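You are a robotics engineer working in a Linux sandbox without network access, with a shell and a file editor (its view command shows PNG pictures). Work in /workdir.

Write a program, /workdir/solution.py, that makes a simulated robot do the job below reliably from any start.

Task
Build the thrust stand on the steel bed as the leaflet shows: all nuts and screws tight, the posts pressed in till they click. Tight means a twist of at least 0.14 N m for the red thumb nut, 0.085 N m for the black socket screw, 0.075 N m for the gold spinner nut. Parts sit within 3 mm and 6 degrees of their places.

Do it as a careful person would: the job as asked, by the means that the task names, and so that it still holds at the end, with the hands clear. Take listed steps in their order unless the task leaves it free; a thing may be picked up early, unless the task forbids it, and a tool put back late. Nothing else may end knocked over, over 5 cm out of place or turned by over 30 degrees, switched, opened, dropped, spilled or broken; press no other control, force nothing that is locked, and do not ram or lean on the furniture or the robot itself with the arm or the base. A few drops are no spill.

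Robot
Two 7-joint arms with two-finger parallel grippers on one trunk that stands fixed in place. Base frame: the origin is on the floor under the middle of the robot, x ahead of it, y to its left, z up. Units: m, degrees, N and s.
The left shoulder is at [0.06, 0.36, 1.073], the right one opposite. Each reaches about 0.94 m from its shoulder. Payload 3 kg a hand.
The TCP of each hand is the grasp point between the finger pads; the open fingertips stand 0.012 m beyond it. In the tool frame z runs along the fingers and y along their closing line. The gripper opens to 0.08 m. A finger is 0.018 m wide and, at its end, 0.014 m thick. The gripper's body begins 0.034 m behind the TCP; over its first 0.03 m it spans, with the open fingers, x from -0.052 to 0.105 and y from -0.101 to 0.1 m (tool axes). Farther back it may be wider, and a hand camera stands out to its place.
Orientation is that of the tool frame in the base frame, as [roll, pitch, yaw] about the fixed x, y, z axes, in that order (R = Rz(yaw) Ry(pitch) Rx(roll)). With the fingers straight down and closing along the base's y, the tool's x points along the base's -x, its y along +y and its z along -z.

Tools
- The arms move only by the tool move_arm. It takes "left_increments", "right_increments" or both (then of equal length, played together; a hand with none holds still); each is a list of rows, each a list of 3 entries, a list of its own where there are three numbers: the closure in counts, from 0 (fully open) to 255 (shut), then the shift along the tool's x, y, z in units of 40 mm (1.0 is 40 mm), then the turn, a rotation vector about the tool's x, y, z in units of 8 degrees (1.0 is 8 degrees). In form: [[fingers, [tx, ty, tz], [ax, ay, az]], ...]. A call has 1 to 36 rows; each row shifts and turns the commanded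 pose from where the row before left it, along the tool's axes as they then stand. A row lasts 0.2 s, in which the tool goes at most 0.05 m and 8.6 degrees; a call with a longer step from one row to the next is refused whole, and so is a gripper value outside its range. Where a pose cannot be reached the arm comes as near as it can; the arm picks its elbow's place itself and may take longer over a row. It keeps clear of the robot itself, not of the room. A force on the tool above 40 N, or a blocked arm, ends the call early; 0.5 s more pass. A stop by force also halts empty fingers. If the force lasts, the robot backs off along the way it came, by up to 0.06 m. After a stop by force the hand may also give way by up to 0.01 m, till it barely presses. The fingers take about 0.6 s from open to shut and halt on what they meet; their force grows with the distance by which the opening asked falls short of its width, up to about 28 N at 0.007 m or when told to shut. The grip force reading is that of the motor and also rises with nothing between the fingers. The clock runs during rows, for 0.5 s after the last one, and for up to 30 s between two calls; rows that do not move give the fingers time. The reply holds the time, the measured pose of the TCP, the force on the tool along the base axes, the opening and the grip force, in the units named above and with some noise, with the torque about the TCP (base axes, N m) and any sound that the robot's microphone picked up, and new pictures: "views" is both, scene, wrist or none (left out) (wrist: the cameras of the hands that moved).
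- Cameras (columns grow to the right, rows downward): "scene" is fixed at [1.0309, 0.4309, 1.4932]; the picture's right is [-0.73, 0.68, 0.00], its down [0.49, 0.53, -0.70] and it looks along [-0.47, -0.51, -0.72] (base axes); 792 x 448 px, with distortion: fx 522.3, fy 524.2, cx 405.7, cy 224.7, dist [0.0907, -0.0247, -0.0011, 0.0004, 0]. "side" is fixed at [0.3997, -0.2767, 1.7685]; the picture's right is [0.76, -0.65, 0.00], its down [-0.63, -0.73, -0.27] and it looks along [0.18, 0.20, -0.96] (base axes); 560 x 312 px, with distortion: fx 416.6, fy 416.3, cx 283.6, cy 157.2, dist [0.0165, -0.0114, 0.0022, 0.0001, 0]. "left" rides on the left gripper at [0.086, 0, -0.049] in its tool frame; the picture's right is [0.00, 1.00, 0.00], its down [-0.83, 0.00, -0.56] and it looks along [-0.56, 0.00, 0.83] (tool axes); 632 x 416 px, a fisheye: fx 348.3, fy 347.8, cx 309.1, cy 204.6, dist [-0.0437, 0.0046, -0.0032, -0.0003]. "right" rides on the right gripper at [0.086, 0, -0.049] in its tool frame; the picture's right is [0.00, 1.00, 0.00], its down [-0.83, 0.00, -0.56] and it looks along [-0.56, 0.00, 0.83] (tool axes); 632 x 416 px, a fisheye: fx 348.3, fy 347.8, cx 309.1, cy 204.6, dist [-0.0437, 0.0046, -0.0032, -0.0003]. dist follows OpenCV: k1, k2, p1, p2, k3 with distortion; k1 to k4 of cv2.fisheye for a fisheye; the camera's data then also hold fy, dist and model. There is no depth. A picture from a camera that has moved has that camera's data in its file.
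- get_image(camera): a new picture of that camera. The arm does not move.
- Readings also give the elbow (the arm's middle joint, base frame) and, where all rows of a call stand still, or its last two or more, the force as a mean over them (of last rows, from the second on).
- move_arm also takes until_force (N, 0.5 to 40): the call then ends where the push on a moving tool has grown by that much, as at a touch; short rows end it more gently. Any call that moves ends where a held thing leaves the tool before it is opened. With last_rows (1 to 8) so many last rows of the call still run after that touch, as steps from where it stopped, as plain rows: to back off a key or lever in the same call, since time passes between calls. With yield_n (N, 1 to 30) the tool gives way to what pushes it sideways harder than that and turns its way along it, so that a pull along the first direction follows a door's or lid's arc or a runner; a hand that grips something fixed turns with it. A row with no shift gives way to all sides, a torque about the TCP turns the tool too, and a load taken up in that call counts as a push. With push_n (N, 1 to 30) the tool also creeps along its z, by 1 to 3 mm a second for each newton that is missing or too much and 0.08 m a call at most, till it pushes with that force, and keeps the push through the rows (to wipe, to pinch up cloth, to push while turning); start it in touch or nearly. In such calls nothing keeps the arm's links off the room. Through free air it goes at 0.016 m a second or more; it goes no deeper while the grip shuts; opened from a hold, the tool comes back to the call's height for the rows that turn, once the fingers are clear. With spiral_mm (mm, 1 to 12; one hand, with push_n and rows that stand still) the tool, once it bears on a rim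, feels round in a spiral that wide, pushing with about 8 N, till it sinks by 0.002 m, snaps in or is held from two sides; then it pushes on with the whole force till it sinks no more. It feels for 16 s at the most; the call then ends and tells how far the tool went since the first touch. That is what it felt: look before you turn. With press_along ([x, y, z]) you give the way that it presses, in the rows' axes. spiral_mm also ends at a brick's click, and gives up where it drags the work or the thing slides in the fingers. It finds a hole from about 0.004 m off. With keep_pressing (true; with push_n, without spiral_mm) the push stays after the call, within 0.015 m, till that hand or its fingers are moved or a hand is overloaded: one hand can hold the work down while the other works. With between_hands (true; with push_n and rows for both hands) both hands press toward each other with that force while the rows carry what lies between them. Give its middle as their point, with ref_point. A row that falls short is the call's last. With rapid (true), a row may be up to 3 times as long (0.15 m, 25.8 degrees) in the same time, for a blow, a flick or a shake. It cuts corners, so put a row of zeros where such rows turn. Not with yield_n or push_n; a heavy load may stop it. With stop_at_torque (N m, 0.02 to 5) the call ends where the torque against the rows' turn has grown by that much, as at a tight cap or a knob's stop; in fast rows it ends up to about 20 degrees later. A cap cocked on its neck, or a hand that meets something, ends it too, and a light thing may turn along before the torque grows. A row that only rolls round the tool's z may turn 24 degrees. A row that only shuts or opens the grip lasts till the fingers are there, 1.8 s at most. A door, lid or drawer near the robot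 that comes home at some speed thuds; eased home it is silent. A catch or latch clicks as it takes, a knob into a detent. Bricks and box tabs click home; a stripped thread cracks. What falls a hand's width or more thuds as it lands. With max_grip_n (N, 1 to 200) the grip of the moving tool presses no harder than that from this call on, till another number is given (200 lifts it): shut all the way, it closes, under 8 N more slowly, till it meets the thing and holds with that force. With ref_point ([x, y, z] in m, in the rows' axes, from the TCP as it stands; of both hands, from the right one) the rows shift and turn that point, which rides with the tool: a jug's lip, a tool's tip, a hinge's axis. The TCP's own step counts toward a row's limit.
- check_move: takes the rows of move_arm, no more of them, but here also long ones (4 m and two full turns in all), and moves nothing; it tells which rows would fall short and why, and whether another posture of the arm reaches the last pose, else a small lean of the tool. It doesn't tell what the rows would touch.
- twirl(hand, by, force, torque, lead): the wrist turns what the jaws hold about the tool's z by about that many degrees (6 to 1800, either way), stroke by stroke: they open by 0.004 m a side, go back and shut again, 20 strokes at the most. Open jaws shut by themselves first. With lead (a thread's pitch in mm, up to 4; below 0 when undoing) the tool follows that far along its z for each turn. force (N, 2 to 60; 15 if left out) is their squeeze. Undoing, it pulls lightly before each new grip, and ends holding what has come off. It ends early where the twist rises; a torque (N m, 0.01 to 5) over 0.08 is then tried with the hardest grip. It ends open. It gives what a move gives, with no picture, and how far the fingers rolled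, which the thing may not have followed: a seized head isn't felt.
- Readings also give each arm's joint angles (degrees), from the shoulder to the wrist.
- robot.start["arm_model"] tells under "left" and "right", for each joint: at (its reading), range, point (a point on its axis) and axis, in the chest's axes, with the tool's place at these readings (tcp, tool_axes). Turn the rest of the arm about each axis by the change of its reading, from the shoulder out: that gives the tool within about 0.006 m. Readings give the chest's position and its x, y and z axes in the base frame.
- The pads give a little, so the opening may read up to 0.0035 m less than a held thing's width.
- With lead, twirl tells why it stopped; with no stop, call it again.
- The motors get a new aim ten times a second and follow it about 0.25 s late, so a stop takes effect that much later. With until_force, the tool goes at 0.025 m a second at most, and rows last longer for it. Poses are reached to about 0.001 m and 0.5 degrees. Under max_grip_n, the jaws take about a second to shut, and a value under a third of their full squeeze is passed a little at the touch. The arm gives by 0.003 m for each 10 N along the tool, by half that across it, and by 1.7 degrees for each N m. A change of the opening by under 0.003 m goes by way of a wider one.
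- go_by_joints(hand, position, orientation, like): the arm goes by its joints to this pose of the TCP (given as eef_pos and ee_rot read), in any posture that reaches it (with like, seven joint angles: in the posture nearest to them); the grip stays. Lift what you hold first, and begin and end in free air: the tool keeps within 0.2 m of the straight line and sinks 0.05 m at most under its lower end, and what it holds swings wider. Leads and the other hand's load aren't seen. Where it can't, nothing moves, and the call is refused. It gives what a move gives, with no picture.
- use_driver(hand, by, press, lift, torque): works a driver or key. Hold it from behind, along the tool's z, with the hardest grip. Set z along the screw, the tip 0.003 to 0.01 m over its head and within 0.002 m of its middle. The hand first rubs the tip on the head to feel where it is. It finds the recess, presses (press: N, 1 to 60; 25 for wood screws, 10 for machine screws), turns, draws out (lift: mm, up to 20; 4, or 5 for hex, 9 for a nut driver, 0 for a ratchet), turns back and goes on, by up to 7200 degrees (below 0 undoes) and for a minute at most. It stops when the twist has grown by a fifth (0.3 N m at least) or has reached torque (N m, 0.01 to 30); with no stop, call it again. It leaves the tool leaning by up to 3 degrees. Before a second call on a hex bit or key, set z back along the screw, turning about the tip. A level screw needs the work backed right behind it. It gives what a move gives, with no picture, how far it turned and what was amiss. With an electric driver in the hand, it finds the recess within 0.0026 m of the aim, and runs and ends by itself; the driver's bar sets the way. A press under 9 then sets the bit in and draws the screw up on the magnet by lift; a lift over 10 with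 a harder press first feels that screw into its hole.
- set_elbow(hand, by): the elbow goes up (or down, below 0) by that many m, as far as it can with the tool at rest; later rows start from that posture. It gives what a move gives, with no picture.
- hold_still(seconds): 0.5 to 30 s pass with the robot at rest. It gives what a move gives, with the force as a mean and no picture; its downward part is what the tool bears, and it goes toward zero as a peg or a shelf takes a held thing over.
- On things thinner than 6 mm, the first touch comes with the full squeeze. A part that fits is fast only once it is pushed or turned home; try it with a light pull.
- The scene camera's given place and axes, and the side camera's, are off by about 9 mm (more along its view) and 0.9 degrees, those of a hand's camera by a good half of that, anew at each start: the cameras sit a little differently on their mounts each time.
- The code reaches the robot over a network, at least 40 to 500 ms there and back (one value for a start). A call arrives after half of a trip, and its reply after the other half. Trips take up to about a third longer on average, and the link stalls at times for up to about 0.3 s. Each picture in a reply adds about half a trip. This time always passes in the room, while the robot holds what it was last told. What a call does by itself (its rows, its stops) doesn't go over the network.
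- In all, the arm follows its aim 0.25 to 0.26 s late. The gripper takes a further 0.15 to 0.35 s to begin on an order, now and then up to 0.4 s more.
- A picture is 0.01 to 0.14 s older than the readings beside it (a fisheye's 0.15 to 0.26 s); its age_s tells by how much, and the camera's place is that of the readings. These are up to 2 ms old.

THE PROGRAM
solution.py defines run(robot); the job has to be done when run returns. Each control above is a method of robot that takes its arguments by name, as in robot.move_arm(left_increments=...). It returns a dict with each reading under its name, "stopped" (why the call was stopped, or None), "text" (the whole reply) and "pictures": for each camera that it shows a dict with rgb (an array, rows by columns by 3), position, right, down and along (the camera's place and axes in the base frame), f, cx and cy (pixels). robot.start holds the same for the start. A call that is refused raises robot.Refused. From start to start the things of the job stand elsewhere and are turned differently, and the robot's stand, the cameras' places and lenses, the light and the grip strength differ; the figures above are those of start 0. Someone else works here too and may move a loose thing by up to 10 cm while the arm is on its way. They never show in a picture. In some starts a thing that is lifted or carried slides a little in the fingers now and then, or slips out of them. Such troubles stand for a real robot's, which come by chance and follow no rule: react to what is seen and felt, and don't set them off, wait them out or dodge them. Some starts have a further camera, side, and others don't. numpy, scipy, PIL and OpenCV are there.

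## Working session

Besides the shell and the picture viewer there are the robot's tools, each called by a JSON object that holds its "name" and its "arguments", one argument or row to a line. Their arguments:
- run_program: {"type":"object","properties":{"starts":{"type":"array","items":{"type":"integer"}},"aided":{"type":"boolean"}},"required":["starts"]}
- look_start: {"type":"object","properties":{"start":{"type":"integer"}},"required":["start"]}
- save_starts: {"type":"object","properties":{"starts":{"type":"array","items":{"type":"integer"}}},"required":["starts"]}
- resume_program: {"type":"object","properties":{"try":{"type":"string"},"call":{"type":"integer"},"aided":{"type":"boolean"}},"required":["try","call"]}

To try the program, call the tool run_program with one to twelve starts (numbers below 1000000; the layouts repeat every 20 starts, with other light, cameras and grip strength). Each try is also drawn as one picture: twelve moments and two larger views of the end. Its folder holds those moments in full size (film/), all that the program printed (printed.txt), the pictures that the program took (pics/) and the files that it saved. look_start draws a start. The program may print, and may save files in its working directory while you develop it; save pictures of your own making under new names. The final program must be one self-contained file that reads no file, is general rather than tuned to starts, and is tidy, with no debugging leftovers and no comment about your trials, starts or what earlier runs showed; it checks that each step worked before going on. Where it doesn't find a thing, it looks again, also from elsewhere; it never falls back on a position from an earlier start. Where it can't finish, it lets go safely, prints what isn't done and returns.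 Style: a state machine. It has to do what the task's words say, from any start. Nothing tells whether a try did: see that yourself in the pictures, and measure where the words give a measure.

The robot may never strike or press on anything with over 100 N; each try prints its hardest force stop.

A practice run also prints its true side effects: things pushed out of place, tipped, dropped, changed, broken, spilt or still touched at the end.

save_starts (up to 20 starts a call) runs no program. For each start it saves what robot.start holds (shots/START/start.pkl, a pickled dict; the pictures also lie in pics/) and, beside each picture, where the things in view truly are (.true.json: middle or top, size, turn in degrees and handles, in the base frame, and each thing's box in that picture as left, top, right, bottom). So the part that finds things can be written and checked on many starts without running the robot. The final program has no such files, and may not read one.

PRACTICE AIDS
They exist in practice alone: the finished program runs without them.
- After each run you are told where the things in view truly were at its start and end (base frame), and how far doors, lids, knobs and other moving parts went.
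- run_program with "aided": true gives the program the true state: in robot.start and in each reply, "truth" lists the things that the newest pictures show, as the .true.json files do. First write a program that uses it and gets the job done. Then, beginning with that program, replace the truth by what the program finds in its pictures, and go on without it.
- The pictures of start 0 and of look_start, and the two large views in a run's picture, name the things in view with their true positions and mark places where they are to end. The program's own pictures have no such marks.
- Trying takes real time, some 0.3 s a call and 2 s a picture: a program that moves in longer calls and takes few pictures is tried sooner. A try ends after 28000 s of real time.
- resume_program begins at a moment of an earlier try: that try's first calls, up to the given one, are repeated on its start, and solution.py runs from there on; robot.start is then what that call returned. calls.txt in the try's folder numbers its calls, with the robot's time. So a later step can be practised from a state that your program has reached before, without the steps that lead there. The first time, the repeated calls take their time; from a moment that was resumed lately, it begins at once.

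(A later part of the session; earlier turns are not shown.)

{"name": "run_program", "arguments": {
  "starts": [1001,20,25,7,8,30,12,14,15,16,37,19],
  "aided": true
}}

```text
start 1001: the program ran to its end; ended at 2049 s after 707 calls; force stops 0; side effects: none; picture: runs/015_start1001/film.png
truly, at the start (base frame, m): brass spacer block middle [0.457, 0.052, 0.746], turned 97.0 degrees; load cell middle [0.47, -0.129, 0.753], turned 95.0 degrees; mounted motor middle [0.471, -0.32, 0.764], turned 42.0 degrees; pink propeller middle [0.678, -0.377, 0.757], turned -78.0 degrees; guard ring middle [0.664, 0.164, 0.748], turned 5.0 degrees; red thumb nut middle [0.754, 0.008, 0.747], turned 48.0 degrees; red thumb nut middle [0.632, 0.041, 0.747], turned 24.0 degrees; black socket screw middle [0.517, -0.505, 0.749], turned 45.0 degrees; black socket screw middle [0.771, -0.265, 0.749], turned 125.0 degrees; guard post middle [0.54, 0.135, 0.784], turned -90.0 degrees; guard post middle [0.54, 0.09, 0.784], turned -90.0 degrees; guard post middle [0.54, 0.045, 0.784], turned -90.0 degrees; gold spinner nut middle [0.41, -0.25, 0.751], turned -141.0 degrees; blue hex driver middle [0.558, -0.427, 0.815], turned -90.0 degrees; steel bed middle [0.638, -0.145, 0.768], turned -90.0 degrees; boxed receiver middle [0.563, 0.32, 0.748], turned -170.0 degrees
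truly, at the end (base frame, m): brass spacer block middle [0.636, -0.074, 0.756], turned 88.0 degrees; load cell middle [0.635, -0.127, 0.775], turned -92.0 degrees; mounted motor middle [0.632, -0.181, 0.8], turned 88.0 degrees; pink propeller middle [0.632, -0.18, 0.814], turned -93.0 degrees; guard ring middle [0.638, -0.177, 0.814], turned 27.0 degrees; red thumb nut middle [0.635, -0.098, 0.791], turned 17.0 degrees; red thumb nut middle [0.638, -0.051, 0.791], turned 6.0 degrees; black socket screw middle [0.631, -0.204, 0.787], turned 15.0 degrees; black socket screw middle [0.633, -0.157, 0.787], turned -5.0 degrees; guard post middle [0.565, -0.137, 0.78], turned -85.0 degrees; guard post middle [0.702, -0.144, 0.78], turned -122.0 degrees; guard post middle [0.628, -0.259, 0.78], turned -92.0 degrees; gold spinner nut middle [0.632, -0.181, 0.83], turned 51.0 degrees; blue hex driver middle [0.558, -0.427, 0.815], turned -90.0 degrees; teal mailer front wall middle [0.458, 0.59, 0.741], turned to 0.0 degrees (shut 90.0, open 0.0); teal mailer left front ear middle [0.46, 0.689, 0.741], turned to -0.0 degrees (shut 90.0, open 0.0)
truly, parts that move: teal mailer front wall turns from 90 (shut) to 0 (open) degrees: 0 at the start, 0 to 0 on the way, 0 at the end; teal mailer right inner wall turns from 90 (shut) to 0 (open) degrees: -0 at the start, -0 to -0 on the way, -0 at the end; teal mailer right wall top turns from 90 (shut) to 0 (open) degrees: -0 at the start, -0 to -0 on the way, -0 at the end; teal mailer left front ear turns from 90 (shut) to 0 (open) degrees: -0 at the start, -0 to -0 on the way, -0 at the end
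The thrust stand is built.

start 20: the program ran to its end; ended at 986 s after 315 calls; force stops 0; side effects: none; picture: runs/015_start20/film.png
truly, at the start (base frame, m): brass spacer block middle [0.529, 0.207, 0.746], turned -75.0 degrees; load cell middle [0.584, -0.138, 0.753], turned -59.0 degrees; mounted motor middle [0.581, -0.286, 0.764], turned -44.0 degrees; pink propeller middle [0.778, -0.377, 0.757], turned -78.0 degrees; guard ring middle [0.822, 0.13, 0.748], turned 157.0 degrees; red thumb nut middle [0.617, -0.019, 0.747], turned -48.0 degrees; red thumb nut middle [0.583, 0.076, 0.747], turned 55.0 degrees; black socket screw middle [0.579, -0.375, 0.749], turned -90.0 degrees; black socket screw middle [0.61, -0.385, 0.749], turned -87.0 degrees; guard post middle [0.64, 0.135, 0.784], turned -90.0 degrees; guard post middle [0.64, 0.09, 0.784], turned -90.0 degrees; guard post middle [0.64, 0.045, 0.784], turned -90.0 degrees; gold spinner nut middle [0.703, -0.36, 0.751], turned -129.0 degrees; blue hex driver middle [0.658, -0.427, 0.815], turned -90.0 degrees; boxed receiver middle [0.663, 0.32, 0.748], turned -170.0 degrees; steel bed middle [0.738, -0.145, 0.768], turned -90.0 degrees
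truly, at the end (base frame, m): brass spacer block middle [0.737, -0.07, 0.756], turned -90.0 degrees; load cell middle [0.737, -0.121, 0.775], turned -90.0 degrees; mounted motor middle [0.633, -0.257, 0.768], turned -33.0 degrees; pink propeller middle [0.778, -0.377, 0.757], turned -78.0 degrees; guard ring middle [0.822, 0.13, 0.748], turned 157.0 degrees; red thumb nut middle [0.737, -0.046, 0.791], turned -84.0 degrees; red thumb nut middle [0.737, -0.093, 0.791], turned 5.0 degrees; black socket screw middle [0.579, -0.375, 0.749], turned -90.0 degrees; black socket screw middle [0.61, -0.385, 0.749], turned -87.0 degrees; guard post middle [0.64, 0.135, 0.784], turned -90.0 degrees; guard post middle [0.64, 0.09, 0.784], turned -90.0 degrees; guard post middle [0.64, 0.045, 0.784], turned -90.0 degrees; gold spinner nut middle [0.703, -0.36, 0.751], turned -129.0 degrees; blue hex driver middle [0.658, -0.427, 0.815], turned -90.0 degrees
truly, parts that move: teal mailer right inner wall turns from 90 (shut) to 0 (open) degrees: -0 at the start, -0 to -0 on the way, -0 at the end; teal mailer right wall top turns from 90 (shut) to 0 (open) degrees: -0 at the start, -0 to -0 on the way, -0 at the end
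Setback: the motor has slipped out of the fingers.
Setback: the motor can't be found.
Setback: the motor can't be found.
Setback: the motor can't be found.
Setback: the motor can't be found.
Not done: motor, screw, screw, driver, propeller, spinner nut, post, post, post, guard ring.

start 25: the program ran to its end; ended at 1726 s after 592 calls; force stops 0; side effects: none; picture: runs/015_start25/film.png
truly, at the start (base frame, m): brass spacer block middle [0.555, 0.032, 0.746], turned -121.0 degrees; load cell middle [0.441, -0.157, 0.753], turned 73.0 degrees; mounted motor middle [0.45, -0.489, 0.764], turned -160.0 degrees; pink propeller middle [0.628, -0.377, 0.757], turned -78.0 degrees; guard ring middle [0.768, 0.138, 0.748], turned -116.0 degrees; red thumb nut middle [0.392, -0.298, 0.747], turned 21.0 degrees; red thumb nut middle [0.388, 0.097, 0.747], turned -21.0 degrees; black socket screw middle [0.419, -0.422, 0.749], turned 37.0 degrees; black socket screw middle [0.702, -0.235, 0.749], turned 18.0 degrees; guard post middle [0.49, 0.135, 0.784], turned -90.0 degrees; guard post middle [0.49, 0.09, 0.784], turned -90.0 degrees; guard post middle [0.49, 0.045, 0.784], turned -90.0 degrees; gold spinner nut middle [0.376, -0.234, 0.751], turned -142.0 degrees; blue hex driver middle [0.508, -0.427, 0.815], turned -90.0 degrees; steel bed middle [0.588, -0.144, 0.768], turned -90.0 degrees; boxed receiver middle [0.513, 0.32, 0.748], turned -170.0 degrees
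truly, at the end (base frame, m): brass spacer block middle [0.587, -0.07, 0.756], turned -90.0 degrees; load cell middle [0.588, -0.122, 0.775], turned -90.0 degrees; mounted motor middle [0.588, -0.175, 0.8], turned -90.0 degrees; pink propeller middle [0.588, -0.175, 0.814], turned -89.0 degrees; guard ring middle [0.587, -0.181, 0.814], turned -90.0 degrees; red thumb nut middle [0.587, -0.046, 0.791], turned 29.0 degrees; red thumb nut middle [0.587, -0.093, 0.791], turned -105.0 degrees; black socket screw middle [0.588, -0.199, 0.787], turned -76.0 degrees; black socket screw middle [0.588, -0.151, 0.787], turned -83.0 degrees; guard post middle [0.519, -0.135, 0.78], turned -149.0 degrees; guard post middle [0.655, -0.135, 0.78], turned -121.0 degrees; guard post middle [0.587, -0.254, 0.78], turned -112.0 degrees; gold spinner nut middle [0.588, -0.175, 0.83], turned 3.0 degrees; blue hex driver middle [0.508, -0.427, 0.816], turned -90.0 degrees; teal mailer front wall middle [0.408, 0.59, 0.741], turned to 0.0 degrees (shut 90.0, open 0.0); teal mailer left front ear middle [0.41, 0.689, 0.741], turned to -0.0 degrees (shut 90.0, open 0.0)
truly, parts that move: teal mailer front wall turns from 90 (shut) to 0 (open) degrees: 0 at the start, 0 to 0 on the way, 0 at the end; teal mailer right inner wall turns from 90 (shut) to 0 (open) degrees: -0 at the start, -0 to -0 on the way, -0 at the end; teal mailer right wall top turns from 90 (shut) to 0 (open) degrees: -0 at the start, -0 to -0 on the way, -0 at the end; teal mailer left front ear turns from 90 (shut) to 0 (open) degrees: -0 at the start, -0 to -0 on the way, -0 at the end
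The thrust stand is built.

start 7: the program ran to its end; ended at 2036 s after 647 calls; force stops 0; side effects: none; picture: runs/015_start7/film.png
truly, at the start (base frame, m): brass spacer block middle [0.377, -0.198, 0.746], turned 76.0 degrees; load cell middle [0.707, -0.054, 0.753], turned -86.0 degrees; mounted motor middle [0.436, -0.314, 0.764], turned -17.0 degrees; pink propeller middle [0.628, -0.377, 0.757], turned -78.0 degrees; guard ring middle [0.713, 0.175, 0.748], turned 178.0 degrees; red thumb nut middle [0.449, -0.195, 0.747], turned 137.0 degrees; red thumb nut middle [0.384, -0.03, 0.747], turned 90.0 degrees; black socket screw middle [0.444, -0.255, 0.749], turned 91.0 degrees; black socket screw middle [0.399, -0.364, 0.749], turned 112.0 degrees; guard post middle [0.49, 0.135, 0.784], turned -90.0 degrees; guard post middle [0.49, 0.09, 0.784], turned -90.0 degrees; guard post middle [0.49, 0.045, 0.784], turned -90.0 degrees; gold spinner nut middle [0.448, -0.081, 0.751], turned -83.0 degrees; blue hex driver middle [0.508, -0.427, 0.815], turned -90.0 degrees; boxed receiver middle [0.513, 0.32, 0.748], turned -170.0 degrees; steel bed middle [0.588, -0.144, 0.768], turned -90.0 degrees
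truly, at the end (base frame, m): brass spacer block middle [0.585, -0.069, 0.756], turned 91.0 degrees; load cell middle [0.587, -0.121, 0.775], turned -89.0 degrees; mounted motor middle [0.588, -0.175, 0.8], turned 91.0 degrees; pink propeller middle [0.588, -0.175, 0.814], turned -89.0 degrees; guard ring middle [0.581, -0.172, 0.814], turned 150.0 degrees; red thumb nut middle [0.586, -0.046, 0.791], turned 70.0 degrees; red thumb nut middle [0.586, -0.093, 0.791], turned 62.0 degrees; black socket screw middle [0.588, -0.199, 0.787], turned -42.0 degrees; guard post middle [0.518, -0.136, 0.78], turned -113.0 degrees; guard post middle [0.655, -0.135, 0.78], turned -82.0 degrees; guard post middle [0.587, -0.254, 0.78], turned -119.0 degrees; gold spinner nut middle [0.588, -0.175, 0.83], turned 68.0 degrees; blue hex driver middle [0.508, -0.427, 0.815], turned -90.0 degrees; teal mailer front wall middle [0.408, 0.59, 0.741], turned to 0.0 degrees (shut 90.0, open 0.0); teal mailer right front ear middle [0.41, 0.491, 0.741], turned to -0.0 degrees (shut 90.0, open 0.0); teal mailer middle [0.481, 0.59, 0.741], turned -90.0 degrees
truly, parts that move: teal mailer front wall turns from 90 (shut) to 0 (open) degrees: 0 at the start, 0 to 0 on the way, 0 at the end; teal mailer right inner wall turns from 90 (shut) to 0 (open) degrees: -0 at the start, -0 to -0 on the way, -0 at the end; teal mailer right front ear turns from 90 (shut) to 0 (open) degrees: -0 at the start, -0 to -0 on the way, -0 at the end; teal mailer left front ear turns from 90 (shut) to 0 (open) degrees: -0 at the start, -0 to -0 on the way, -0 at the end
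Setback: the screw is not tight yet.
Setback: the screw is not tight yet.
Setback: the screw is not tight yet.
The thrust stand is built.

start 8: the program ran to its end; ended at 1759 s after 572 calls; force stops 0; side effects: none; picture: runs/015_start8/film.png
truly, at the start (base frame, m): brass spacer block middle [0.477, -0.357, 0.746], turned 81.0 degrees; load cell middle [0.473, -0.183, 0.753], turned -91.0 degrees; mounted motor middle [0.471, -0.534, 0.764], turned -53.0 degrees; pink propeller middle [0.678, -0.477, 0.757], turned -78.0 degrees; guard ring middle [0.678, 0.017, 0.748], turned -144.0 degrees; red thumb nut middle [0.523, -0.151, 0.747], turned 119.0 degrees; red thumb nut middle [0.524, -0.288, 0.747], turned -30.0 degrees; black socket screw middle [0.423, -0.372, 0.749], turned -71.0 degrees; black socket screw middle [0.758, -0.219, 0.749], turned 86.0 degrees; guard post middle [0.54, 0.035, 0.784], turned -90.0 degrees; guard post middle [0.54, -0.01, 0.784], turned -90.0 degrees; guard post middle [0.54, -0.055, 0.784], turned -90.0 degrees; gold spinner nut middle [0.622, -0.488, 0.751], turned 149.0 degrees; blue hex driver middle [0.558, -0.527, 0.815], turned -90.0 degrees; boxed receiver middle [0.563, 0.22, 0.748], turned -170.0 degrees; steel bed middle [0.638, -0.244, 0.768], turned -90.0 degrees
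truly, at the end (base frame, m): brass spacer block middle [0.638, -0.169, 0.756], turned 90.0 degrees; load cell middle [0.638, -0.222, 0.775], turned -89.0 degrees; mounted motor middle [0.639, -0.275, 0.8], turned 90.0 degrees; pink propeller middle [0.638, -0.275, 0.814], turned -90.0 degrees; guard ring middle [0.632, -0.272, 0.814], turned 150.0 degrees; red thumb nut middle [0.637, -0.193, 0.791], turned 85.0 degrees; red thumb nut middle [0.637, -0.146, 0.791], turned -16.0 degrees; black socket screw middle [0.638, -0.251, 0.787], turned 170.0 degrees; black socket screw middle [0.639, -0.299, 0.787], turned 169.0 degrees; guard post middle [0.569, -0.236, 0.78], turned -120.0 degrees; guard post middle [0.706, -0.235, 0.78], turned -82.0 degrees; guard post middle [0.638, -0.354, 0.78], turned -172.0 degrees; gold spinner nut middle [0.639, -0.275, 0.83], turned -5.0 degrees; blue hex driver middle [0.558, -0.527, 0.815], turned -90.0 degrees; teal mailer left front ear middle [0.46, 0.589, 0.741], turned to -0.0 degrees (shut 90.0, open 0.0)
truly, parts that move: teal mailer left front ear turns from 90 (shut) to 0 (open) degrees: -0 at the start, -0 to -0 on the way, -0 at the end; teal mailer right inner wall turns from 90 (shut) to 0 (open) degrees: -0 at the start, -0 to -0 on the way, -0 at the end; teal mailer right wall top turns from 90 (shut) to 0 (open) degrees: -0 at the start, -0 to -0 on the way, -0 at the end
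Setback: the motor is no longer where it was.
Setback: the screw is not tight yet.
The thrust stand is built.

start 30: the program ran to its end; ended at 2075 s after 707 calls; force stops 0; side effects: none; picture: runs/015_start30/film.png
truly, at the start (base frame, m): brass spacer block middle [0.555, 0.22, 0.746], turned -172.0 degrees; load cell middle [0.371, -0.211, 0.753], turned -118.0 degrees; mounted motor middle [0.521, -0.445, 0.764], turned -86.0 degrees; pink propeller middle [0.578, -0.377, 0.757], turned -78.0 degrees; guard ring middle [0.554, 0.105, 0.748], turned 2.0 degrees; red thumb nut middle [0.408, -0.048, 0.747], turned 53.0 degrees; red thumb nut middle [0.35, 0.079, 0.747], turned -57.0 degrees; black socket screw middle [0.351, -0.421, 0.749], turned -47.0 degrees; black socket screw middle [0.664, -0.301, 0.749], turned -173.0 degrees; guard post middle [0.44, 0.135, 0.784], turned -90.0 degrees; guard post middle [0.44, 0.09, 0.784], turned -90.0 degrees; guard post middle [0.44, 0.045, 0.784], turned -90.0 degrees; gold spinner nut middle [0.372, -0.364, 0.751], turned 144.0 degrees; blue hex driver middle [0.458, -0.427, 0.815], turned -90.0 degrees; steel bed middle [0.538, -0.144, 0.768], turned -90.0 degrees; leaflet middle [0.805, -0.174, 0.873], turned -85.0 degrees
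truly, at the end (base frame, m): brass spacer block middle [0.537, -0.07, 0.756], turned 90.0 degrees; load cell middle [0.537, -0.122, 0.775], turned -90.0 degrees; mounted motor middle [0.537, -0.176, 0.8], turned -90.0 degrees; pink propeller middle [0.537, -0.176, 0.814], turned 89.0 degrees; guard ring middle [0.542, -0.172, 0.814], turned 30.0 degrees; red thumb nut middle [0.537, -0.093, 0.791], turned 17.0 degrees; red thumb nut middle [0.537, -0.046, 0.791], turned -90.0 degrees; black socket screw middle [0.537, -0.152, 0.787], turned -161.0 degrees; black socket screw middle [0.537, -0.2, 0.787], turned 40.0 degrees; guard post middle [0.468, -0.136, 0.78], turned -104.0 degrees; guard post middle [0.605, -0.136, 0.78], turned -128.0 degrees; guard post middle [0.537, -0.254, 0.78], turned -90.0 degrees; gold spinner nut middle [0.537, -0.176, 0.83], turned -29.0 degrees; blue hex driver middle [0.458, -0.427, 0.815], turned -90.0 degrees; teal mailer front wall middle [0.358, 0.59, 0.741], turned to 0.0 degrees (shut 90.0, open 0.0); teal mailer middle [0.431, 0.59, 0.741], turned -90.0 degrees
truly, parts that move: teal mailer right inner wall turns from 90 (shut) to 0 (open) degrees: -0 at the start, -0 to -0 on the way, -0 at the end; teal mailer right wall top turns from 90 (shut) to 0 (open) degrees: -0 at the start, -0 to -0 on the way, -0 at the end; teal mailer front wall turns from 90 (shut) to 0 (open) degrees: 0 at the start, 0 to 0 on the way, 0 at the end; teal mailer left front ear turns from 90 (shut) to 0 (open) degrees: -0 at the start, -0 to -0 on the way, -0 at the end
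Setback: no steady view of the thumb nut was had.
Setback: the screw is not tight yet.
Setback: the screw is not tight yet.
Setback: the screw is not tight yet.
Setback: the guard ring is no longer where it was.
Setback: the right arm was stopped on its way: stopped in row 10 (right hand): the arm was blocked; the commanded pose is now the measured one.
The thrust stand is built.

start 12: the program ran to its end; ended at 1742 s after 583 calls; force stops 0; side effects: none; picture: runs/015_start12/film.png
truly, at the start (base frame, m): brass spacer block middle [0.412, -0.015, 0.746], turned 137.0 degrees; load cell middle [0.45, -0.16, 0.753], turned -94.0 degrees; mounted motor middle [0.561, -0.42, 0.764], turned 70.0 degrees; pink propeller middle [0.628, -0.377, 0.757], turned -78.0 degrees; guard ring middle [0.63, 0.114, 0.748], turned -97.0 degrees; red thumb nut middle [0.422, 0.062, 0.747], turned 178.0 degrees; red thumb nut middle [0.386, -0.094, 0.747], turned -130.0 degrees; black socket screw middle [0.455, -0.306, 0.749], turned 84.0 degrees; black socket screw middle [0.718, -0.082, 0.749], turned -22.0 degrees; guard post middle [0.49, 0.135, 0.784], turned -90.0 degrees; guard post middle [0.49, 0.09, 0.784], turned -90.0 degrees; guard post middle [0.49, 0.045, 0.784], turned -90.0 degrees; gold spinner nut middle [0.7, -0.285, 0.751], turned 13.0 degrees; blue hex driver middle [0.508, -0.427, 0.815], turned -90.0 degrees; steel bed middle [0.588, -0.144, 0.768], turned -90.0 degrees; boxed receiver middle [0.513, 0.32, 0.748], turned -170.0 degrees
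truly, at the end (base frame, m): brass spacer block middle [0.587, -0.071, 0.756], turned 91.0 degrees; load cell middle [0.588, -0.122, 0.775], turned -89.0 degrees; mounted motor middle [0.589, -0.175, 0.8], turned 91.0 degrees; pink propeller middle [0.589, -0.175, 0.814], turned -90.0 degrees; guard ring middle [0.588, -0.182, 0.814], turned -90.0 degrees; red thumb nut middle [0.587, -0.047, 0.791], turned 144.0 degrees; red thumb nut middle [0.587, -0.094, 0.791], turned -156.0 degrees; black socket screw middle [0.59, -0.199, 0.787], turned -42.0 degrees; black socket screw middle [0.589, -0.151, 0.787], turned -140.0 degrees; guard post middle [0.519, -0.137, 0.78], turned -120.0 degrees; guard post middle [0.656, -0.136, 0.78], turned -82.0 degrees; guard post middle [0.589, -0.255, 0.78], turned -164.0 degrees; gold spinner nut middle [0.589, -0.175, 0.83], turned -137.0 degrees; blue hex driver middle [0.508, -0.427, 0.815], turned -90.0 degrees; teal mailer front wall middle [0.408, 0.59, 0.741], turned to 0.0 degrees (shut 90.0, open 0.0); teal mailer left front ear middle [0.41, 0.689, 0.741], turned to -0.0 degrees (shut 90.0, open 0.0)
truly, parts that move: teal mailer front wall turns from 90 (shut) to 0 (open) degrees: 0 at the start, 0 to 0 on the way, 0 at the end; teal mailer right inner wall turns from 90 (shut) to 0 (open) degrees: -0 at the start, -0 to -0 on the way, -0 at the end; teal mailer left front ear turns from 90 (shut) to 0 (open) degrees: -0 at the start, -0 to -0 on the way, -0 at the end
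Setback: the spacer has slipped out of the fingers.
The thrust stand is built.

start 14: the program ran to its end; ended at 691 s after 220 calls; force stops 0; side effects: none; picture: runs/015_start14/film.png
truly, at the start (base frame, m): brass spacer block middle [0.456, 0.147, 0.746], turned 8.0 degrees; load cell middle [0.452, -0.239, 0.753], turned -107.0 degrees; mounted motor middle [0.375, -0.168, 0.764], turned -74.0 degrees; pink propeller middle [0.628, -0.427, 0.757], turned -78.0 degrees; guard ring middle [0.606, 0.028, 0.748], turned 4.0 degrees; red thumb nut middle [0.429, -0.118, 0.747], turned -26.0 degrees; red thumb nut middle [0.591, 0.141, 0.747], turned 153.0 degrees; black socket screw middle [0.675, -0.347, 0.749], turned -10.0 degrees; black socket screw middle [0.701, -0.192, 0.749], turned -63.0 degrees; guard post middle [0.49, 0.085, 0.784], turned -90.0 degrees; guard post middle [0.49, 0.04, 0.784], turned -90.0 degrees; guard post middle [0.49, -0.005, 0.784], turned -90.0 degrees; gold spinner nut middle [0.708, -0.424, 0.751], turned -161.0 degrees; blue hex driver middle [0.508, -0.477, 0.815], turned -90.0 degrees; steel bed middle [0.588, -0.194, 0.768], turned -90.0 degrees; boxed receiver middle [0.513, 0.27, 0.748], turned -170.0 degrees
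truly, at the end (base frame, m): brass spacer block middle [0.456, 0.147, 0.746], turned 8.0 degrees; load cell middle [0.452, -0.239, 0.753], turned -107.0 degrees; mounted motor middle [0.375, -0.168, 0.764], turned -74.0 degrees; pink propeller middle [0.628, -0.427, 0.757], turned -78.0 degrees; guard ring middle [0.606, 0.028, 0.748], turned 4.0 degrees; red thumb nut middle [0.429, -0.118, 0.747], turned -26.0 degrees; red thumb nut middle [0.591, 0.141, 0.747], turned 153.0 degrees; black socket screw middle [0.675, -0.347, 0.749], turned -10.0 degrees; black socket screw middle [0.701, -0.192, 0.749], turned -63.0 degrees; guard post middle [0.49, 0.085, 0.784], turned -90.0 degrees; guard post middle [0.49, 0.04, 0.784], turned -90.0 degrees; guard post middle [0.49, -0.005, 0.784], turned -90.0 degrees; gold spinner nut middle [0.708, -0.424, 0.751], turned -161.0 degrees; steel bed middle [0.588, -0.194, 0.768], turned -90.0 degrees; blue hex driver middle [0.508, -0.477, 0.815], turned -90.0 degrees; leaflet middle [0.855, -0.186, 0.873], turned -90.0 degrees
truly, parts that move: teal mailer left front ear turns from 90 (shut) to 0 (open) degrees: -0 at the start, -0 to -0 on the way, -0 at the end; teal mailer right inner wall turns from 90 (shut) to 0 (open) degrees: -0 at the start, -0 to -0 on the way, -0 at the end
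Setback: the views of the bed do not agree.
Setback: the views of the bed do not agree.
Setback: the views of the bed do not agree.
Setback: the views of the bed do not agree.
Setback: the right arm was stopped on its way: stopped in row 9 (right hand): the arm was blocked (forearm on something outside); the commanded pose is now the measured one.
Setback: the right arm was stopped on its way: stopped in row 10 (right hand): the arm was blocked (forearm on something outside); the commanded pose is now the measured one.
Setback: the right arm was stopped on its way: stopped in row 9 (right hand): the arm was blocked (forearm on something outside); the commanded pose is now the measured one.
Setback: the right arm was stopped on its way: stopped in row 2 (right hand): the arm was blocked; the commanded pose is now the measured one.
Setback: the right arm was stopped on its way: stopped in row 9 (right hand): the arm was blocked; the commanded pose is now the measured one.
Setback: the right arm was stopped on its way: stopped in row 10 (right hand): the arm was blocked (forearm on something outside); the commanded pose is now the measured one.
Setback: the right arm was stopped on its way: stopped in row 11 (right hand): the arm was blocked (forearm on something outside); the commanded pose is now the measured one.
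Setback: the right arm was stopped on its way: stopped in row 11 (right hand): the arm was blocked (forearm on something outside); the commanded pose is now the measured one.
Setback: the right arm was stopped on its way: stopped in row 10 (right hand): the arm was blocked (forearm on something outside); the commanded pose is now the measured one.
Setback: the right arm was stopped on its way: stopped in row 5 (right hand): the arm was blocked; the commanded pose is now the measured one.
Not done: spacer, load cell, thumb nut, thumb nut, motor, screw, screw, driver, propeller, spinner nut, post, post, post, guard ring.

start 15: the program ran to its end; ended at 1671 s after 565 calls; force stops 0; side effects: none; picture: runs/015_start15/film.png
truly, at the start (base frame, m): brass spacer block middle [0.418, 0.064, 0.746], turned -117.0 degrees; load cell middle [0.498, -0.109, 0.753], turned -80.0 degrees; mounted motor middle [0.611, -0.468, 0.764], turned -64.0 degrees; pink propeller middle [0.678, -0.377, 0.757], turned -78.0 degrees; guard ring middle [0.691, 0.1, 0.748], turned -4.0 degrees; red thumb nut middle [0.441, 0.143, 0.747], turned 17.0 degrees; red thumb nut middle [0.454, 0.203, 0.747], turned 27.0 degrees; black socket screw middle [0.424, -0.419, 0.749], turned 38.0 degrees; black socket screw middle [0.495, -0.466, 0.749], turned 20.0 degrees; guard post middle [0.54, 0.135, 0.784], turned -90.0 degrees; guard post middle [0.54, 0.09, 0.784], turned -90.0 degrees; guard post middle [0.54, 0.045, 0.784], turned -90.0 degrees; gold spinner nut middle [0.407, -0.385, 0.751], turned -8.0 degrees; blue hex driver middle [0.558, -0.427, 0.815], turned -90.0 degrees; steel bed middle [0.638, -0.144, 0.768], turned -90.0 degrees; boxed receiver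 middle [0.563, 0.32, 0.748], turned -170.0 degrees
truly, at the end (base frame, m): brass spacer block middle [0.637, -0.07, 0.756], turned -90.0 degrees; load cell middle [0.637, -0.121, 0.775], turned -90.0 degrees; mounted motor middle [0.637, -0.175, 0.8], turned 90.0 degrees; pink propeller middle [0.637, -0.175, 0.814], turned -91.0 degrees; guard ring middle [0.642, -0.172, 0.814], turned 30.0 degrees; red thumb nut middle [0.637, -0.046, 0.791], turned -23.0 degrees; red thumb nut middle [0.637, -0.093, 0.791], turned -28.0 degrees; black socket screw middle [0.637, -0.199, 0.787], turned 14.0 degrees; guard post middle [0.568, -0.135, 0.78], turned -150.0 degrees; guard post middle [0.705, -0.136, 0.78], turned -121.0 degrees; guard post middle [0.636, -0.254, 0.78], turned -105.0 degrees; gold spinner nut middle [0.637, -0.175, 0.83], turned -172.0 degrees; blue hex driver middle [0.558, -0.427, 0.815], turned -90.0 degrees; teal mailer front wall middle [0.458, 0.59, 0.741], turned to 0.0 degrees (shut 90.0, open 0.0); teal mailer left front ear middle [0.46, 0.689, 0.741], turned to -0.0 degrees (shut 90.0, open 0.0)
truly, parts that move: teal mailer front wall turns from 90 (shut) to 0 (open) degrees: 0 at the start, 0 to 0 on the way, 0 at the end; teal mailer right inner wall turns from 90 (shut) to 0 (open) degrees: -0 at the start, -0 to -0 on the way, -0 at the end; teal mailer right wall top turns from 90 (shut) to 0 (open) degrees: -0 at the start, -0 to -0 on the way, -0 at the end; teal mailer left front ear turns from 90 (shut) to 0 (open) degrees: -0 at the start, -0 to -0 on the way, -0 at the end
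Setback: no steady view of the spinner nut was had.
The thrust stand is built.

start 16: the program ran to its end; ended at 1965 s after 607 calls; force stops 0; side effects: none; picture: runs/015_start16/film.png
truly, at the start (base frame, m): brass spacer block middle [0.442, 0.063, 0.746], turned 112.0 degrees; load cell middle [0.482, -0.078, 0.753], turned -100.0 degrees; mounted motor middle [0.454, -0.251, 0.764], turned 65.0 degrees; pink propeller middle [0.678, -0.377, 0.757], turned -78.0 degrees; guard ring middle [0.736, 0.156, 0.748], turned -14.0 degrees; red thumb nut middle [0.421, -0.154, 0.747], turned -68.0 degrees; red thumb nut middle [0.586, 0.082, 0.747], turned 152.0 degrees; black socket screw middle [0.505, -0.341, 0.749], turned -68.0 degrees; black socket screw middle [0.433, -0.498, 0.749], turned 122.0 degrees; guard post middle [0.54, 0.135, 0.784], turned -90.0 degrees; guard post middle [0.54, 0.09, 0.784], turned -90.0 degrees; guard post middle [0.54, 0.045, 0.784], turned -90.0 degrees; gold spinner nut middle [0.619, -0.502, 0.751], turned 103.0 degrees; blue hex driver middle [0.558, -0.427, 0.815], turned -90.0 degrees; boxed receiver middle [0.563, 0.32, 0.748], turned -170.0 degrees; steel bed middle [0.638, -0.144, 0.768], turned -90.0 degrees
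truly, at the end (base frame, m): brass spacer block middle [0.636, -0.07, 0.756], turned 90.0 degrees; load cell middle [0.636, -0.122, 0.775], turned -90.0 degrees; mounted motor middle [0.636, -0.175, 0.8], turned 90.0 degrees; pink propeller middle [0.637, -0.175, 0.814], turned -90.0 degrees; guard ring middle [0.636, -0.182, 0.814], turned -90.0 degrees; red thumb nut middle [0.636, -0.046, 0.791], turned -90.0 degrees; red thumb nut middle [0.636, -0.093, 0.791], turned 117.0 degrees; black socket screw middle [0.636, -0.151, 0.787], turned 120.0 degrees; guard post middle [0.567, -0.136, 0.78], turned -150.0 degrees; guard post middle [0.704, -0.136, 0.78], turned -121.0 degrees; guard post middle [0.636, -0.254, 0.78], turned -83.0 degrees; gold spinner nut middle [0.636, -0.175, 0.83], turned -34.0 degrees; blue hex driver middle [0.558, -0.427, 0.815], turned -90.0 degrees; teal mailer front wall middle [0.458, 0.59, 0.741], turned to 0.0 degrees (shut 90.0, open 0.0); teal mailer left front ear middle [0.46, 0.689, 0.741], turned to -0.0 degrees (shut 90.0, open 0.0)
truly, parts that move: teal mailer front wall turns from 90 (shut) to 0 (open) degrees: 0 at the start, 0 to 0 on the way, 0 at the end; teal mailer right inner wall turns from 90 (shut) to 0 (open) degrees: -0 at the start, -0 to -0 on the way, -0 at the end; teal mailer left front ear turns from 90 (shut) to 0 (open) degrees: -0 at the start, -0 to -0 on the way, -0 at the end
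Setback: the right arm was stopped on its way: stopped in row 15 (right hand): the arm was blocked; the commanded pose is now the measured one.
The thrust stand is built.

start 37: the program ran to its end; ended at 2077 s after 661 calls; force stops 0; side effects: none; picture: runs/015_start37/film.png
truly, at the start (base frame, m): brass spacer block middle [0.38, 0.015, 0.746], turned -110.0 degrees; load cell middle [0.428, -0.113, 0.753], turned -130.0 degrees; mounted motor middle [0.411, -0.363, 0.764], turned -156.0 degrees; pink propeller middle [0.628, -0.427, 0.757], turned -78.0 degrees; guard ring middle [0.641, 0.069, 0.748], turned 127.0 degrees; red thumb nut middle [0.459, 0.153, 0.747], turned 94.0 degrees; red thumb nut middle [0.449, -0.216, 0.747], turned 107.0 degrees; black socket screw middle [0.742, -0.262, 0.749], turned 5.0 degrees; black socket screw middle [0.566, -0.379, 0.749], turned -62.0 degrees; guard post middle [0.49, 0.085, 0.784], turned -90.0 degrees; guard post middle [0.49, 0.04, 0.784], turned -90.0 degrees; guard post middle [0.49, -0.005, 0.784], turned -90.0 degrees; gold spinner nut middle [0.5, -0.551, 0.751], turned 142.0 degrees; blue hex driver middle [0.508, -0.477, 0.815], turned -90.0 degrees; steel bed middle [0.588, -0.194, 0.768], turned -90.0 degrees; boxed receiver middle [0.513, 0.27, 0.748], turned -170.0 degrees
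truly, at the end (base frame, m): brass spacer block middle [0.587, -0.12, 0.756], turned -90.0 degrees; load cell middle [0.587, -0.172, 0.775], turned -90.0 degrees; mounted motor middle [0.588, -0.225, 0.8], turned -90.0 degrees; pink propeller middle [0.588, -0.225, 0.814], turned -90.0 degrees; guard ring middle [0.581, -0.222, 0.814], turned 150.0 degrees; red thumb nut middle [0.587, -0.144, 0.791], turned 35.0 degrees; red thumb nut middle [0.587, -0.097, 0.791], turned 102.0 degrees; black socket screw middle [0.588, -0.201, 0.787], turned -133.0 degrees; black socket screw middle [0.588, -0.249, 0.787], turned 120.0 degrees; guard post middle [0.518, -0.186, 0.78], turned -105.0 degrees; guard post middle [0.655, -0.186, 0.78], turned -120.0 degrees; guard post middle [0.586, -0.305, 0.78], turned -97.0 degrees; gold spinner nut middle [0.588, -0.225, 0.83], turned -10.0 degrees; blue hex driver middle [0.508, -0.477, 0.816], turned -90.0 degrees; teal mailer front wall middle [0.408, 0.54, 0.741], turned to 0.0 degrees (shut 90.0, open 0.0); teal mailer left outer wall middle [0.481, 0.652, 0.741], turned to -0.0 degrees (shut 90.0, open 0.0)
truly, parts that move: teal mailer front wall turns from 90 (shut) to 0 (open) degrees: 0 at the start, 0 to 0 on the way, 0 at the end; teal mailer left outer wall turns from 90 (shut) to 0 (open) degrees: -0 at the start, -0 to -0 on the way, -0 at the end; teal mailer right inner wall turns from 90 (shut) to 0 (open) degrees: -0 at the start, -0 to -0 on the way, -0 at the end; teal mailer right wall top turns from 90 (shut) to 0 (open) degrees: -0 at the start, -0 to -0 on the way, -0 at the end; teal mailer left front ear turns from 90 (shut) to 0 (open) degrees: -0 at the start, -0 to -0 on the way, -0 at the end
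Setback: the screw is not tight yet.
Setback: the screw is not tight yet.
Setback: the spinner nut has to be gripped anew.
The thrust stand is built.

start 19: the program ran to its end; ended at 1756 s after 589 calls; force stops 0; side effects: none; picture: runs/015_start19/film.png
truly, at the start (base frame, m): brass spacer block middle [0.443, 0.056, 0.746], turned 119.0 degrees; load cell middle [0.474, -0.168, 0.753], turned 84.0 degrees; mounted motor middle [0.474, -0.423, 0.764], turned 155.0 degrees; pink propeller middle [0.678, -0.377, 0.757], turned -78.0 degrees; guard ring middle [0.678, 0.129, 0.748], turned 113.0 degrees; red thumb nut middle [0.446, 0.211, 0.747], turned -23.0 degrees; red thumb nut middle [0.515, 0.219, 0.747], turned -52.0 degrees; black socket screw middle [0.631, -0.409, 0.749], turned -156.0 degrees; black socket screw middle [0.524, -0.152, 0.749], turned 23.0 degrees; guard post middle [0.54, 0.135, 0.784], turned -90.0 degrees; guard post middle [0.54, 0.09, 0.784], turned -90.0 degrees; guard post middle [0.54, 0.045, 0.784], turned -90.0 degrees; gold spinner nut middle [0.434, -0.32, 0.751], turned 28.0 degrees; blue hex driver middle [0.558, -0.427, 0.815], turned -90.0 degrees; steel bed middle [0.638, -0.145, 0.768], turned -90.0 degrees; boxed receiver middle [0.563, 0.32, 0.748], turned -170.0 degrees
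truly, at the end (base frame, m): brass spacer block middle [0.636, -0.07, 0.756], turned 90.0 degrees; load cell middle [0.636, -0.122, 0.775], turned -90.0 degrees; mounted motor middle [0.637, -0.175, 0.8], turned -90.0 degrees; pink propeller middle [0.636, -0.175, 0.814], turned -91.0 degrees; guard ring middle [0.63, -0.172, 0.814], turned 150.0 degrees; red thumb nut middle [0.636, -0.046, 0.791], turned -62.0 degrees; red thumb nut middle [0.636, -0.093, 0.791], turned -138.0 degrees; black socket screw middle [0.637, -0.199, 0.787], turned 46.0 degrees; black socket screw middle [0.636, -0.151, 0.787], turned 159.0 degrees; guard post middle [0.567, -0.136, 0.78], turned -113.0 degrees; guard post middle [0.704, -0.136, 0.78], turned -82.0 degrees; guard post middle [0.635, -0.254, 0.78], turned -105.0 degrees; gold spinner nut middle [0.637, -0.175, 0.83], turned -141.0 degrees; blue hex driver middle [0.558, -0.428, 0.815], turned -90.0 degrees; teal mailer front wall middle [0.458, 0.59, 0.741], turned to 0.0 degrees (shut 90.0, open 0.0); teal mailer left front ear middle [0.46, 0.689, 0.741], turned to -0.0 degrees (shut 90.0, open 0.0)
truly, parts that move: teal mailer front wall turns from 90 (shut) to 0 (open) degrees: 0 at the start, 0 to 0 on the way, 0 at the end; teal mailer right inner wall turns from 90 (shut) to 0 (open) degrees: -0 at the start, -0 to -0 on the way, -0 at the end; teal mailer right wall top turns from 90 (shut) to 0 (open) degrees: -0 at the start, -0 to -0 on the way, -0 at the end; teal mailer left front ear turns from 90 (shut) to 0 (open) degrees: -0 at the start, -0 to -0 on the way, -0 at the end
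Setback: the thumb nut has slipped out of the fingers.
Setback: the screw touched something too early.
The thrust stand is built.
```

```bash
cd /workdir/dev; grep PROBE ../runs/015_start1001/out.txt | sed -e 's/PROBE //; s/, /,/g' | awk '{print $1,$2,$3,$5,$7,$11}' | paste - - - | cut -c1-200; grep -c KEYS ../runs/015_start1001/log.txt
```

```text
thumb 1 0 -109.8 [0.02,0.03,0.05] 25.0	thumb 1 1 -110.7 [-0.03,-0.09,0.12] 25.0	thumb 1 2 -111.6 [0.02,0.05,0.08] 25.0
thumb 1 3 -112.5 [-0.01,-0.01,0.07] 25.0	thumb 1 4 -113.6 [0.06,0.09,0.15] 24.0	thumb 1 5 -114.6 [-0.06,-0.09,0.12] 24.0
thumb 1 6 -115.6 [-0.06,-0.16,0.13] 23.0	thumb 1 7 -116.4 [0.0,0.06,0.11] 23.0	thumb 1 8 -117.6 [0.02,0.05,0.09] 22.0
thumb 1 9 -118.5 [-0.12,-0.11,0.1] 22.0	thumb 1 10 -119.8 [-0.06,-0.14,0.04] 21.0	thumb 1 11 -120.7 [0.06,0.1,0.0] 21.0
thumb 1 12 -121.6 [-0.05,0.07,0.07] 21.0	thumb 1 13 -122.6 [-0.01,-0.08,0.1] 21.0	thumb 1 14 -123.5 [0.01,-0.01,0.13] 20.0
thumb 1 15 -124.6 [-0.08,-0.13,0.05] 20.0	thumb 1 16 -125.5 [-0.1,-0.09,0.12] 20.0	thumb 1 17 -126.6 [0.04,-0.02,0.11] 20.0
thumb 1 18 -127.5 [0.02,-0.05,0.04] 20.0	thumb 1 19 -128.6 [0.03,0.03,0.1] 20.0	thumb -1 0 -178.4 [0.06,-0.03,0.01] -12.0
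thumb -1 1 -177.5 [0.09,0.02,-0.04] -12.0	thumb -1 2 -176.5 [0.01,0.02,-0.05] -12.0	thumb -1 3 -175.5 [-0.13,0.01,-0.13] -12.0
thumb -1 4 -174.4 [0.11,-0.04,-0.05] -11.0	thumb -1 5 -173.5 [-0.04,0.01,-0.07] -11.0	thumb -1 6 -172.6 [-0.08,-0.04,0.08] -10.0
thumb -1 7 -171.5 [0.08,0.04,-0.06] -9.0	thumb -1 8 -170.5 [0.0,0.06,0.03] -8.0	thumb -1 9 -169.4 [-0.06,0.04,-0.11] -7.0
thumb -1 10 -168.4 [-0.02,0.0,0.05] -6.0	thumb -1 11 -167.5 [0.11,0.01,-0.1] -6.0	thumb -1 12 -166.4 [0.1,0.05,-0.04] -4.0
thumb -1 13 -165.5 [-0.01,-0.05,-0.04] -4.0	thumb -1 14 -164.6 [0.11,0.07,-0.07] -3.0	thumb -1 15 -163.4 [-0.08,-0.07,-0.06] -1.0
thumb -1 16 -162.5 [0.1,0.06,-0.03] 0.0	thumb -1 17 -161.5 [-0.06,-0.04,0.05] 1.0	thumb -1 18 -160.4 [-0.13,-0.08,-0.03] 2.0
thumb -1 19 -159.5 [-0.05,0.01,-0.01] 3.0	thumb -1 20 -158.5 [0.03,-0.06,-0.01] 4.0	thumb -1 21 -157.6 [-0.09,-0.01,-0.02] 5.0
thumb -1 22 -156.6 [0.01,0.04,-0.03] 6.0	thumb -1 23 -155.4 [-0.01,-0.01,-0.04] 7.0	thumb -1 24 -154.4 [0.06,0.06,-0.03] 8.0
thumb -1 25 -153.5 [-0.06,-0.03,-0.06] 9.0	screw 1 0 -144.2 [0.01,0.01,0.02] 8.0	screw 1 1 -145.2 [-0.04,-0.03,0.03] 8.0
screw 1 2 -146.2 [0.02,-0.03,0.03] 8.0	screw 1 3 -147.2 [0.02,-0.01,0.01] 8.0	screw 1 4 -148.2 [0.0,0.05,0.0] 8.0
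screw 1 5 -149.2 [0.01,-0.02,0.05] 8.0	screw 1 6 -150.1 [0.01,-0.01,0.02] 8.0	screw 1 7 -151.0 [0.02,-0.02,0.08] 8.0
screw 1 8 -152.1 [0.01,-0.03,0.2] 8.0	screw 1 9 -153.3 [0.04,-0.05,0.22] 7.0	screw 1 10 -153.9 [0.0,-0.01,0.19] 6.0
screw 1 11 -155.1 [0.03,0.04,0.22] 5.0	screw 1 12 -156.2 [0.0,0.0,0.21] 4.0	screw 1 13 -156.8 [-0.04,0.03,0.21] 3.0
screw 1 14 -158.0 [-0.03,0.08,0.23] 2.0	screw 1 15 -159.0 [-0.03,0.08,0.22] 1.0	screw 1 16 -160.1 [0.01,-0.02,0.21] 0.0
screw 1 17 -161.1 [0.02,0.02,0.26] -1.0	screw 1 18 -162.1 [0.11,0.13,0.23] -2.0	screw 1 19 -163.1 [0.03,0.13,0.28] -3.0
screw -1 0 -91.5 [0.01,-0.01,0.02] -1.0	screw -1 1 -90.5 [-0.03,0.0,-0.01] -1.0	screw -1 2 -89.5 [-0.03,-0.01,0.02] -1.0
screw -1 3 -88.5 [0.01,0.02,0.0] -1.0	screw -1 4 -87.5 [0.03,-0.03,0.02] -1.0	screw -1 5 -86.5 [0.13,-0.06,-0.02] -1.0
screw -1 6 -85.5 [0.03,0.0,-0.01] -1.0	screw -1 7 -84.6 [-0.01,0.0,0.0] -1.0	screw -1 8 -83.6 [-0.02,-0.01,-0.01] -1.0
screw -1 9 -82.7 [-0.06,0.15,-0.04] -1.0	screw -1 10 -81.7 [-0.02,0.03,-0.19] -1.0	screw -1 11 -80.5 [-0.01,0.03,-0.13] 0.0
screw -1 12 -79.4 [0.07,0.13,-0.12] 1.0	screw -1 13 -78.5 [0.06,0.13,-0.15] 2.0	screw -1 14 -77.4 [0.03,0.17,-0.13] 3.0
screw -1 15 -76.7 [0.0,0.0,-0.11] 4.0	screw -1 16 -75.6 [-0.13,0.09,-0.11] 5.0	screw -1 17 -74.8 [-0.03,0.04,-0.07] 6.0
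screw -1 18 -73.5 [-0.02,0.02,-0.09] 7.0	screw -1 19 -72.6 [-0.1,0.06,-0.05] 8.0	screw -1 20 -71.5 [-0.13,0.09,-0.11] 9.0
screw -1 21 -70.6 [0.02,0.02,-0.07] 10.0	screw -1 22 -69.7 [0.0,-0.01,-0.08] 11.0	screw -1 23 -68.6 [0.01,-0.03,-0.07] 12.0
screw -1 24 -67.7 [0.02,-0.02,-0.05] 13.0	screw -1 25 -66.5 [0.12,-0.02,-0.04] 15.0	spinner -1 0 -134.4 [0.0,0.01,0.02] 29.0
spinner -1 1 -133.5 [-0.02,0.01,-0.12] 29.0	spinner -1 2 -132.7 [-0.02,0.0,-0.08] 29.0	spinner -1 3 -131.7 [-0.01,0.03,-0.07] 30.0
spinner -1 4 -130.6 [0.07,0.02,-0.1] 31.0	spinner -1 5 -129.8 [-0.02,-0.03,-0.12] 32.0	spinner -1 6 -128.9 [-0.04,-0.02,-0.15] 32.0
spinner -1 7 -127.5 [0.01,0.01,-0.15] 33.0	spinner -1 8 -126.7 [-0.01,-0.03,-0.08] 34.0	spinner -1 9 -125.6 [0.01,0.0,-0.1] 35.0
spinner -1 10 -124.8 [-0.02,0.02,-0.13] 36.0	spinner -1 11 -123.8 [0.03,-0.03,-0.06] 37.0	spinner -1 12 -122.8 [0.0,0.02,-0.12] 38.0
spinner -1 13 -121.7 [0.02,-0.02,-0.07] 39.0	spinner -1 14 -120.6 [0.01,-0.03,-0.13] 40.0	spinner -1 15 -119.7 [-0.01,0.0,-0.07] 41.0
spinner -1 16 -118.8 [-0.01,0.01,-0.09] 42.0	spinner -1 17 -117.7 [0.02,0.03,-0.08] 43.0	spinner -1 18 -116.7 [0.0,-0.04,-0.07] 44.0
spinner -1 19 -115.8 [0.04,-0.02,-0.04] 45.0	spinner -1 20 -114.6 [-0.01,-0.01,-0.04] 46.0	spinner -1 21 -113.7 [-0.02,0.0,-0.01] 47.0
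spinner -1 22 -112.5 [-0.03,-0.02,-0.03] 48.0	spinner -1 23 -111.5 [-0.03,-0.04,-0.03] 49.0	spinner -1 24 -110.3 [-0.02,0.0,-0.02] 50.0
spinner -1 25 -109.6 [0.02,0.0,-0.09] 51.0		
0
```

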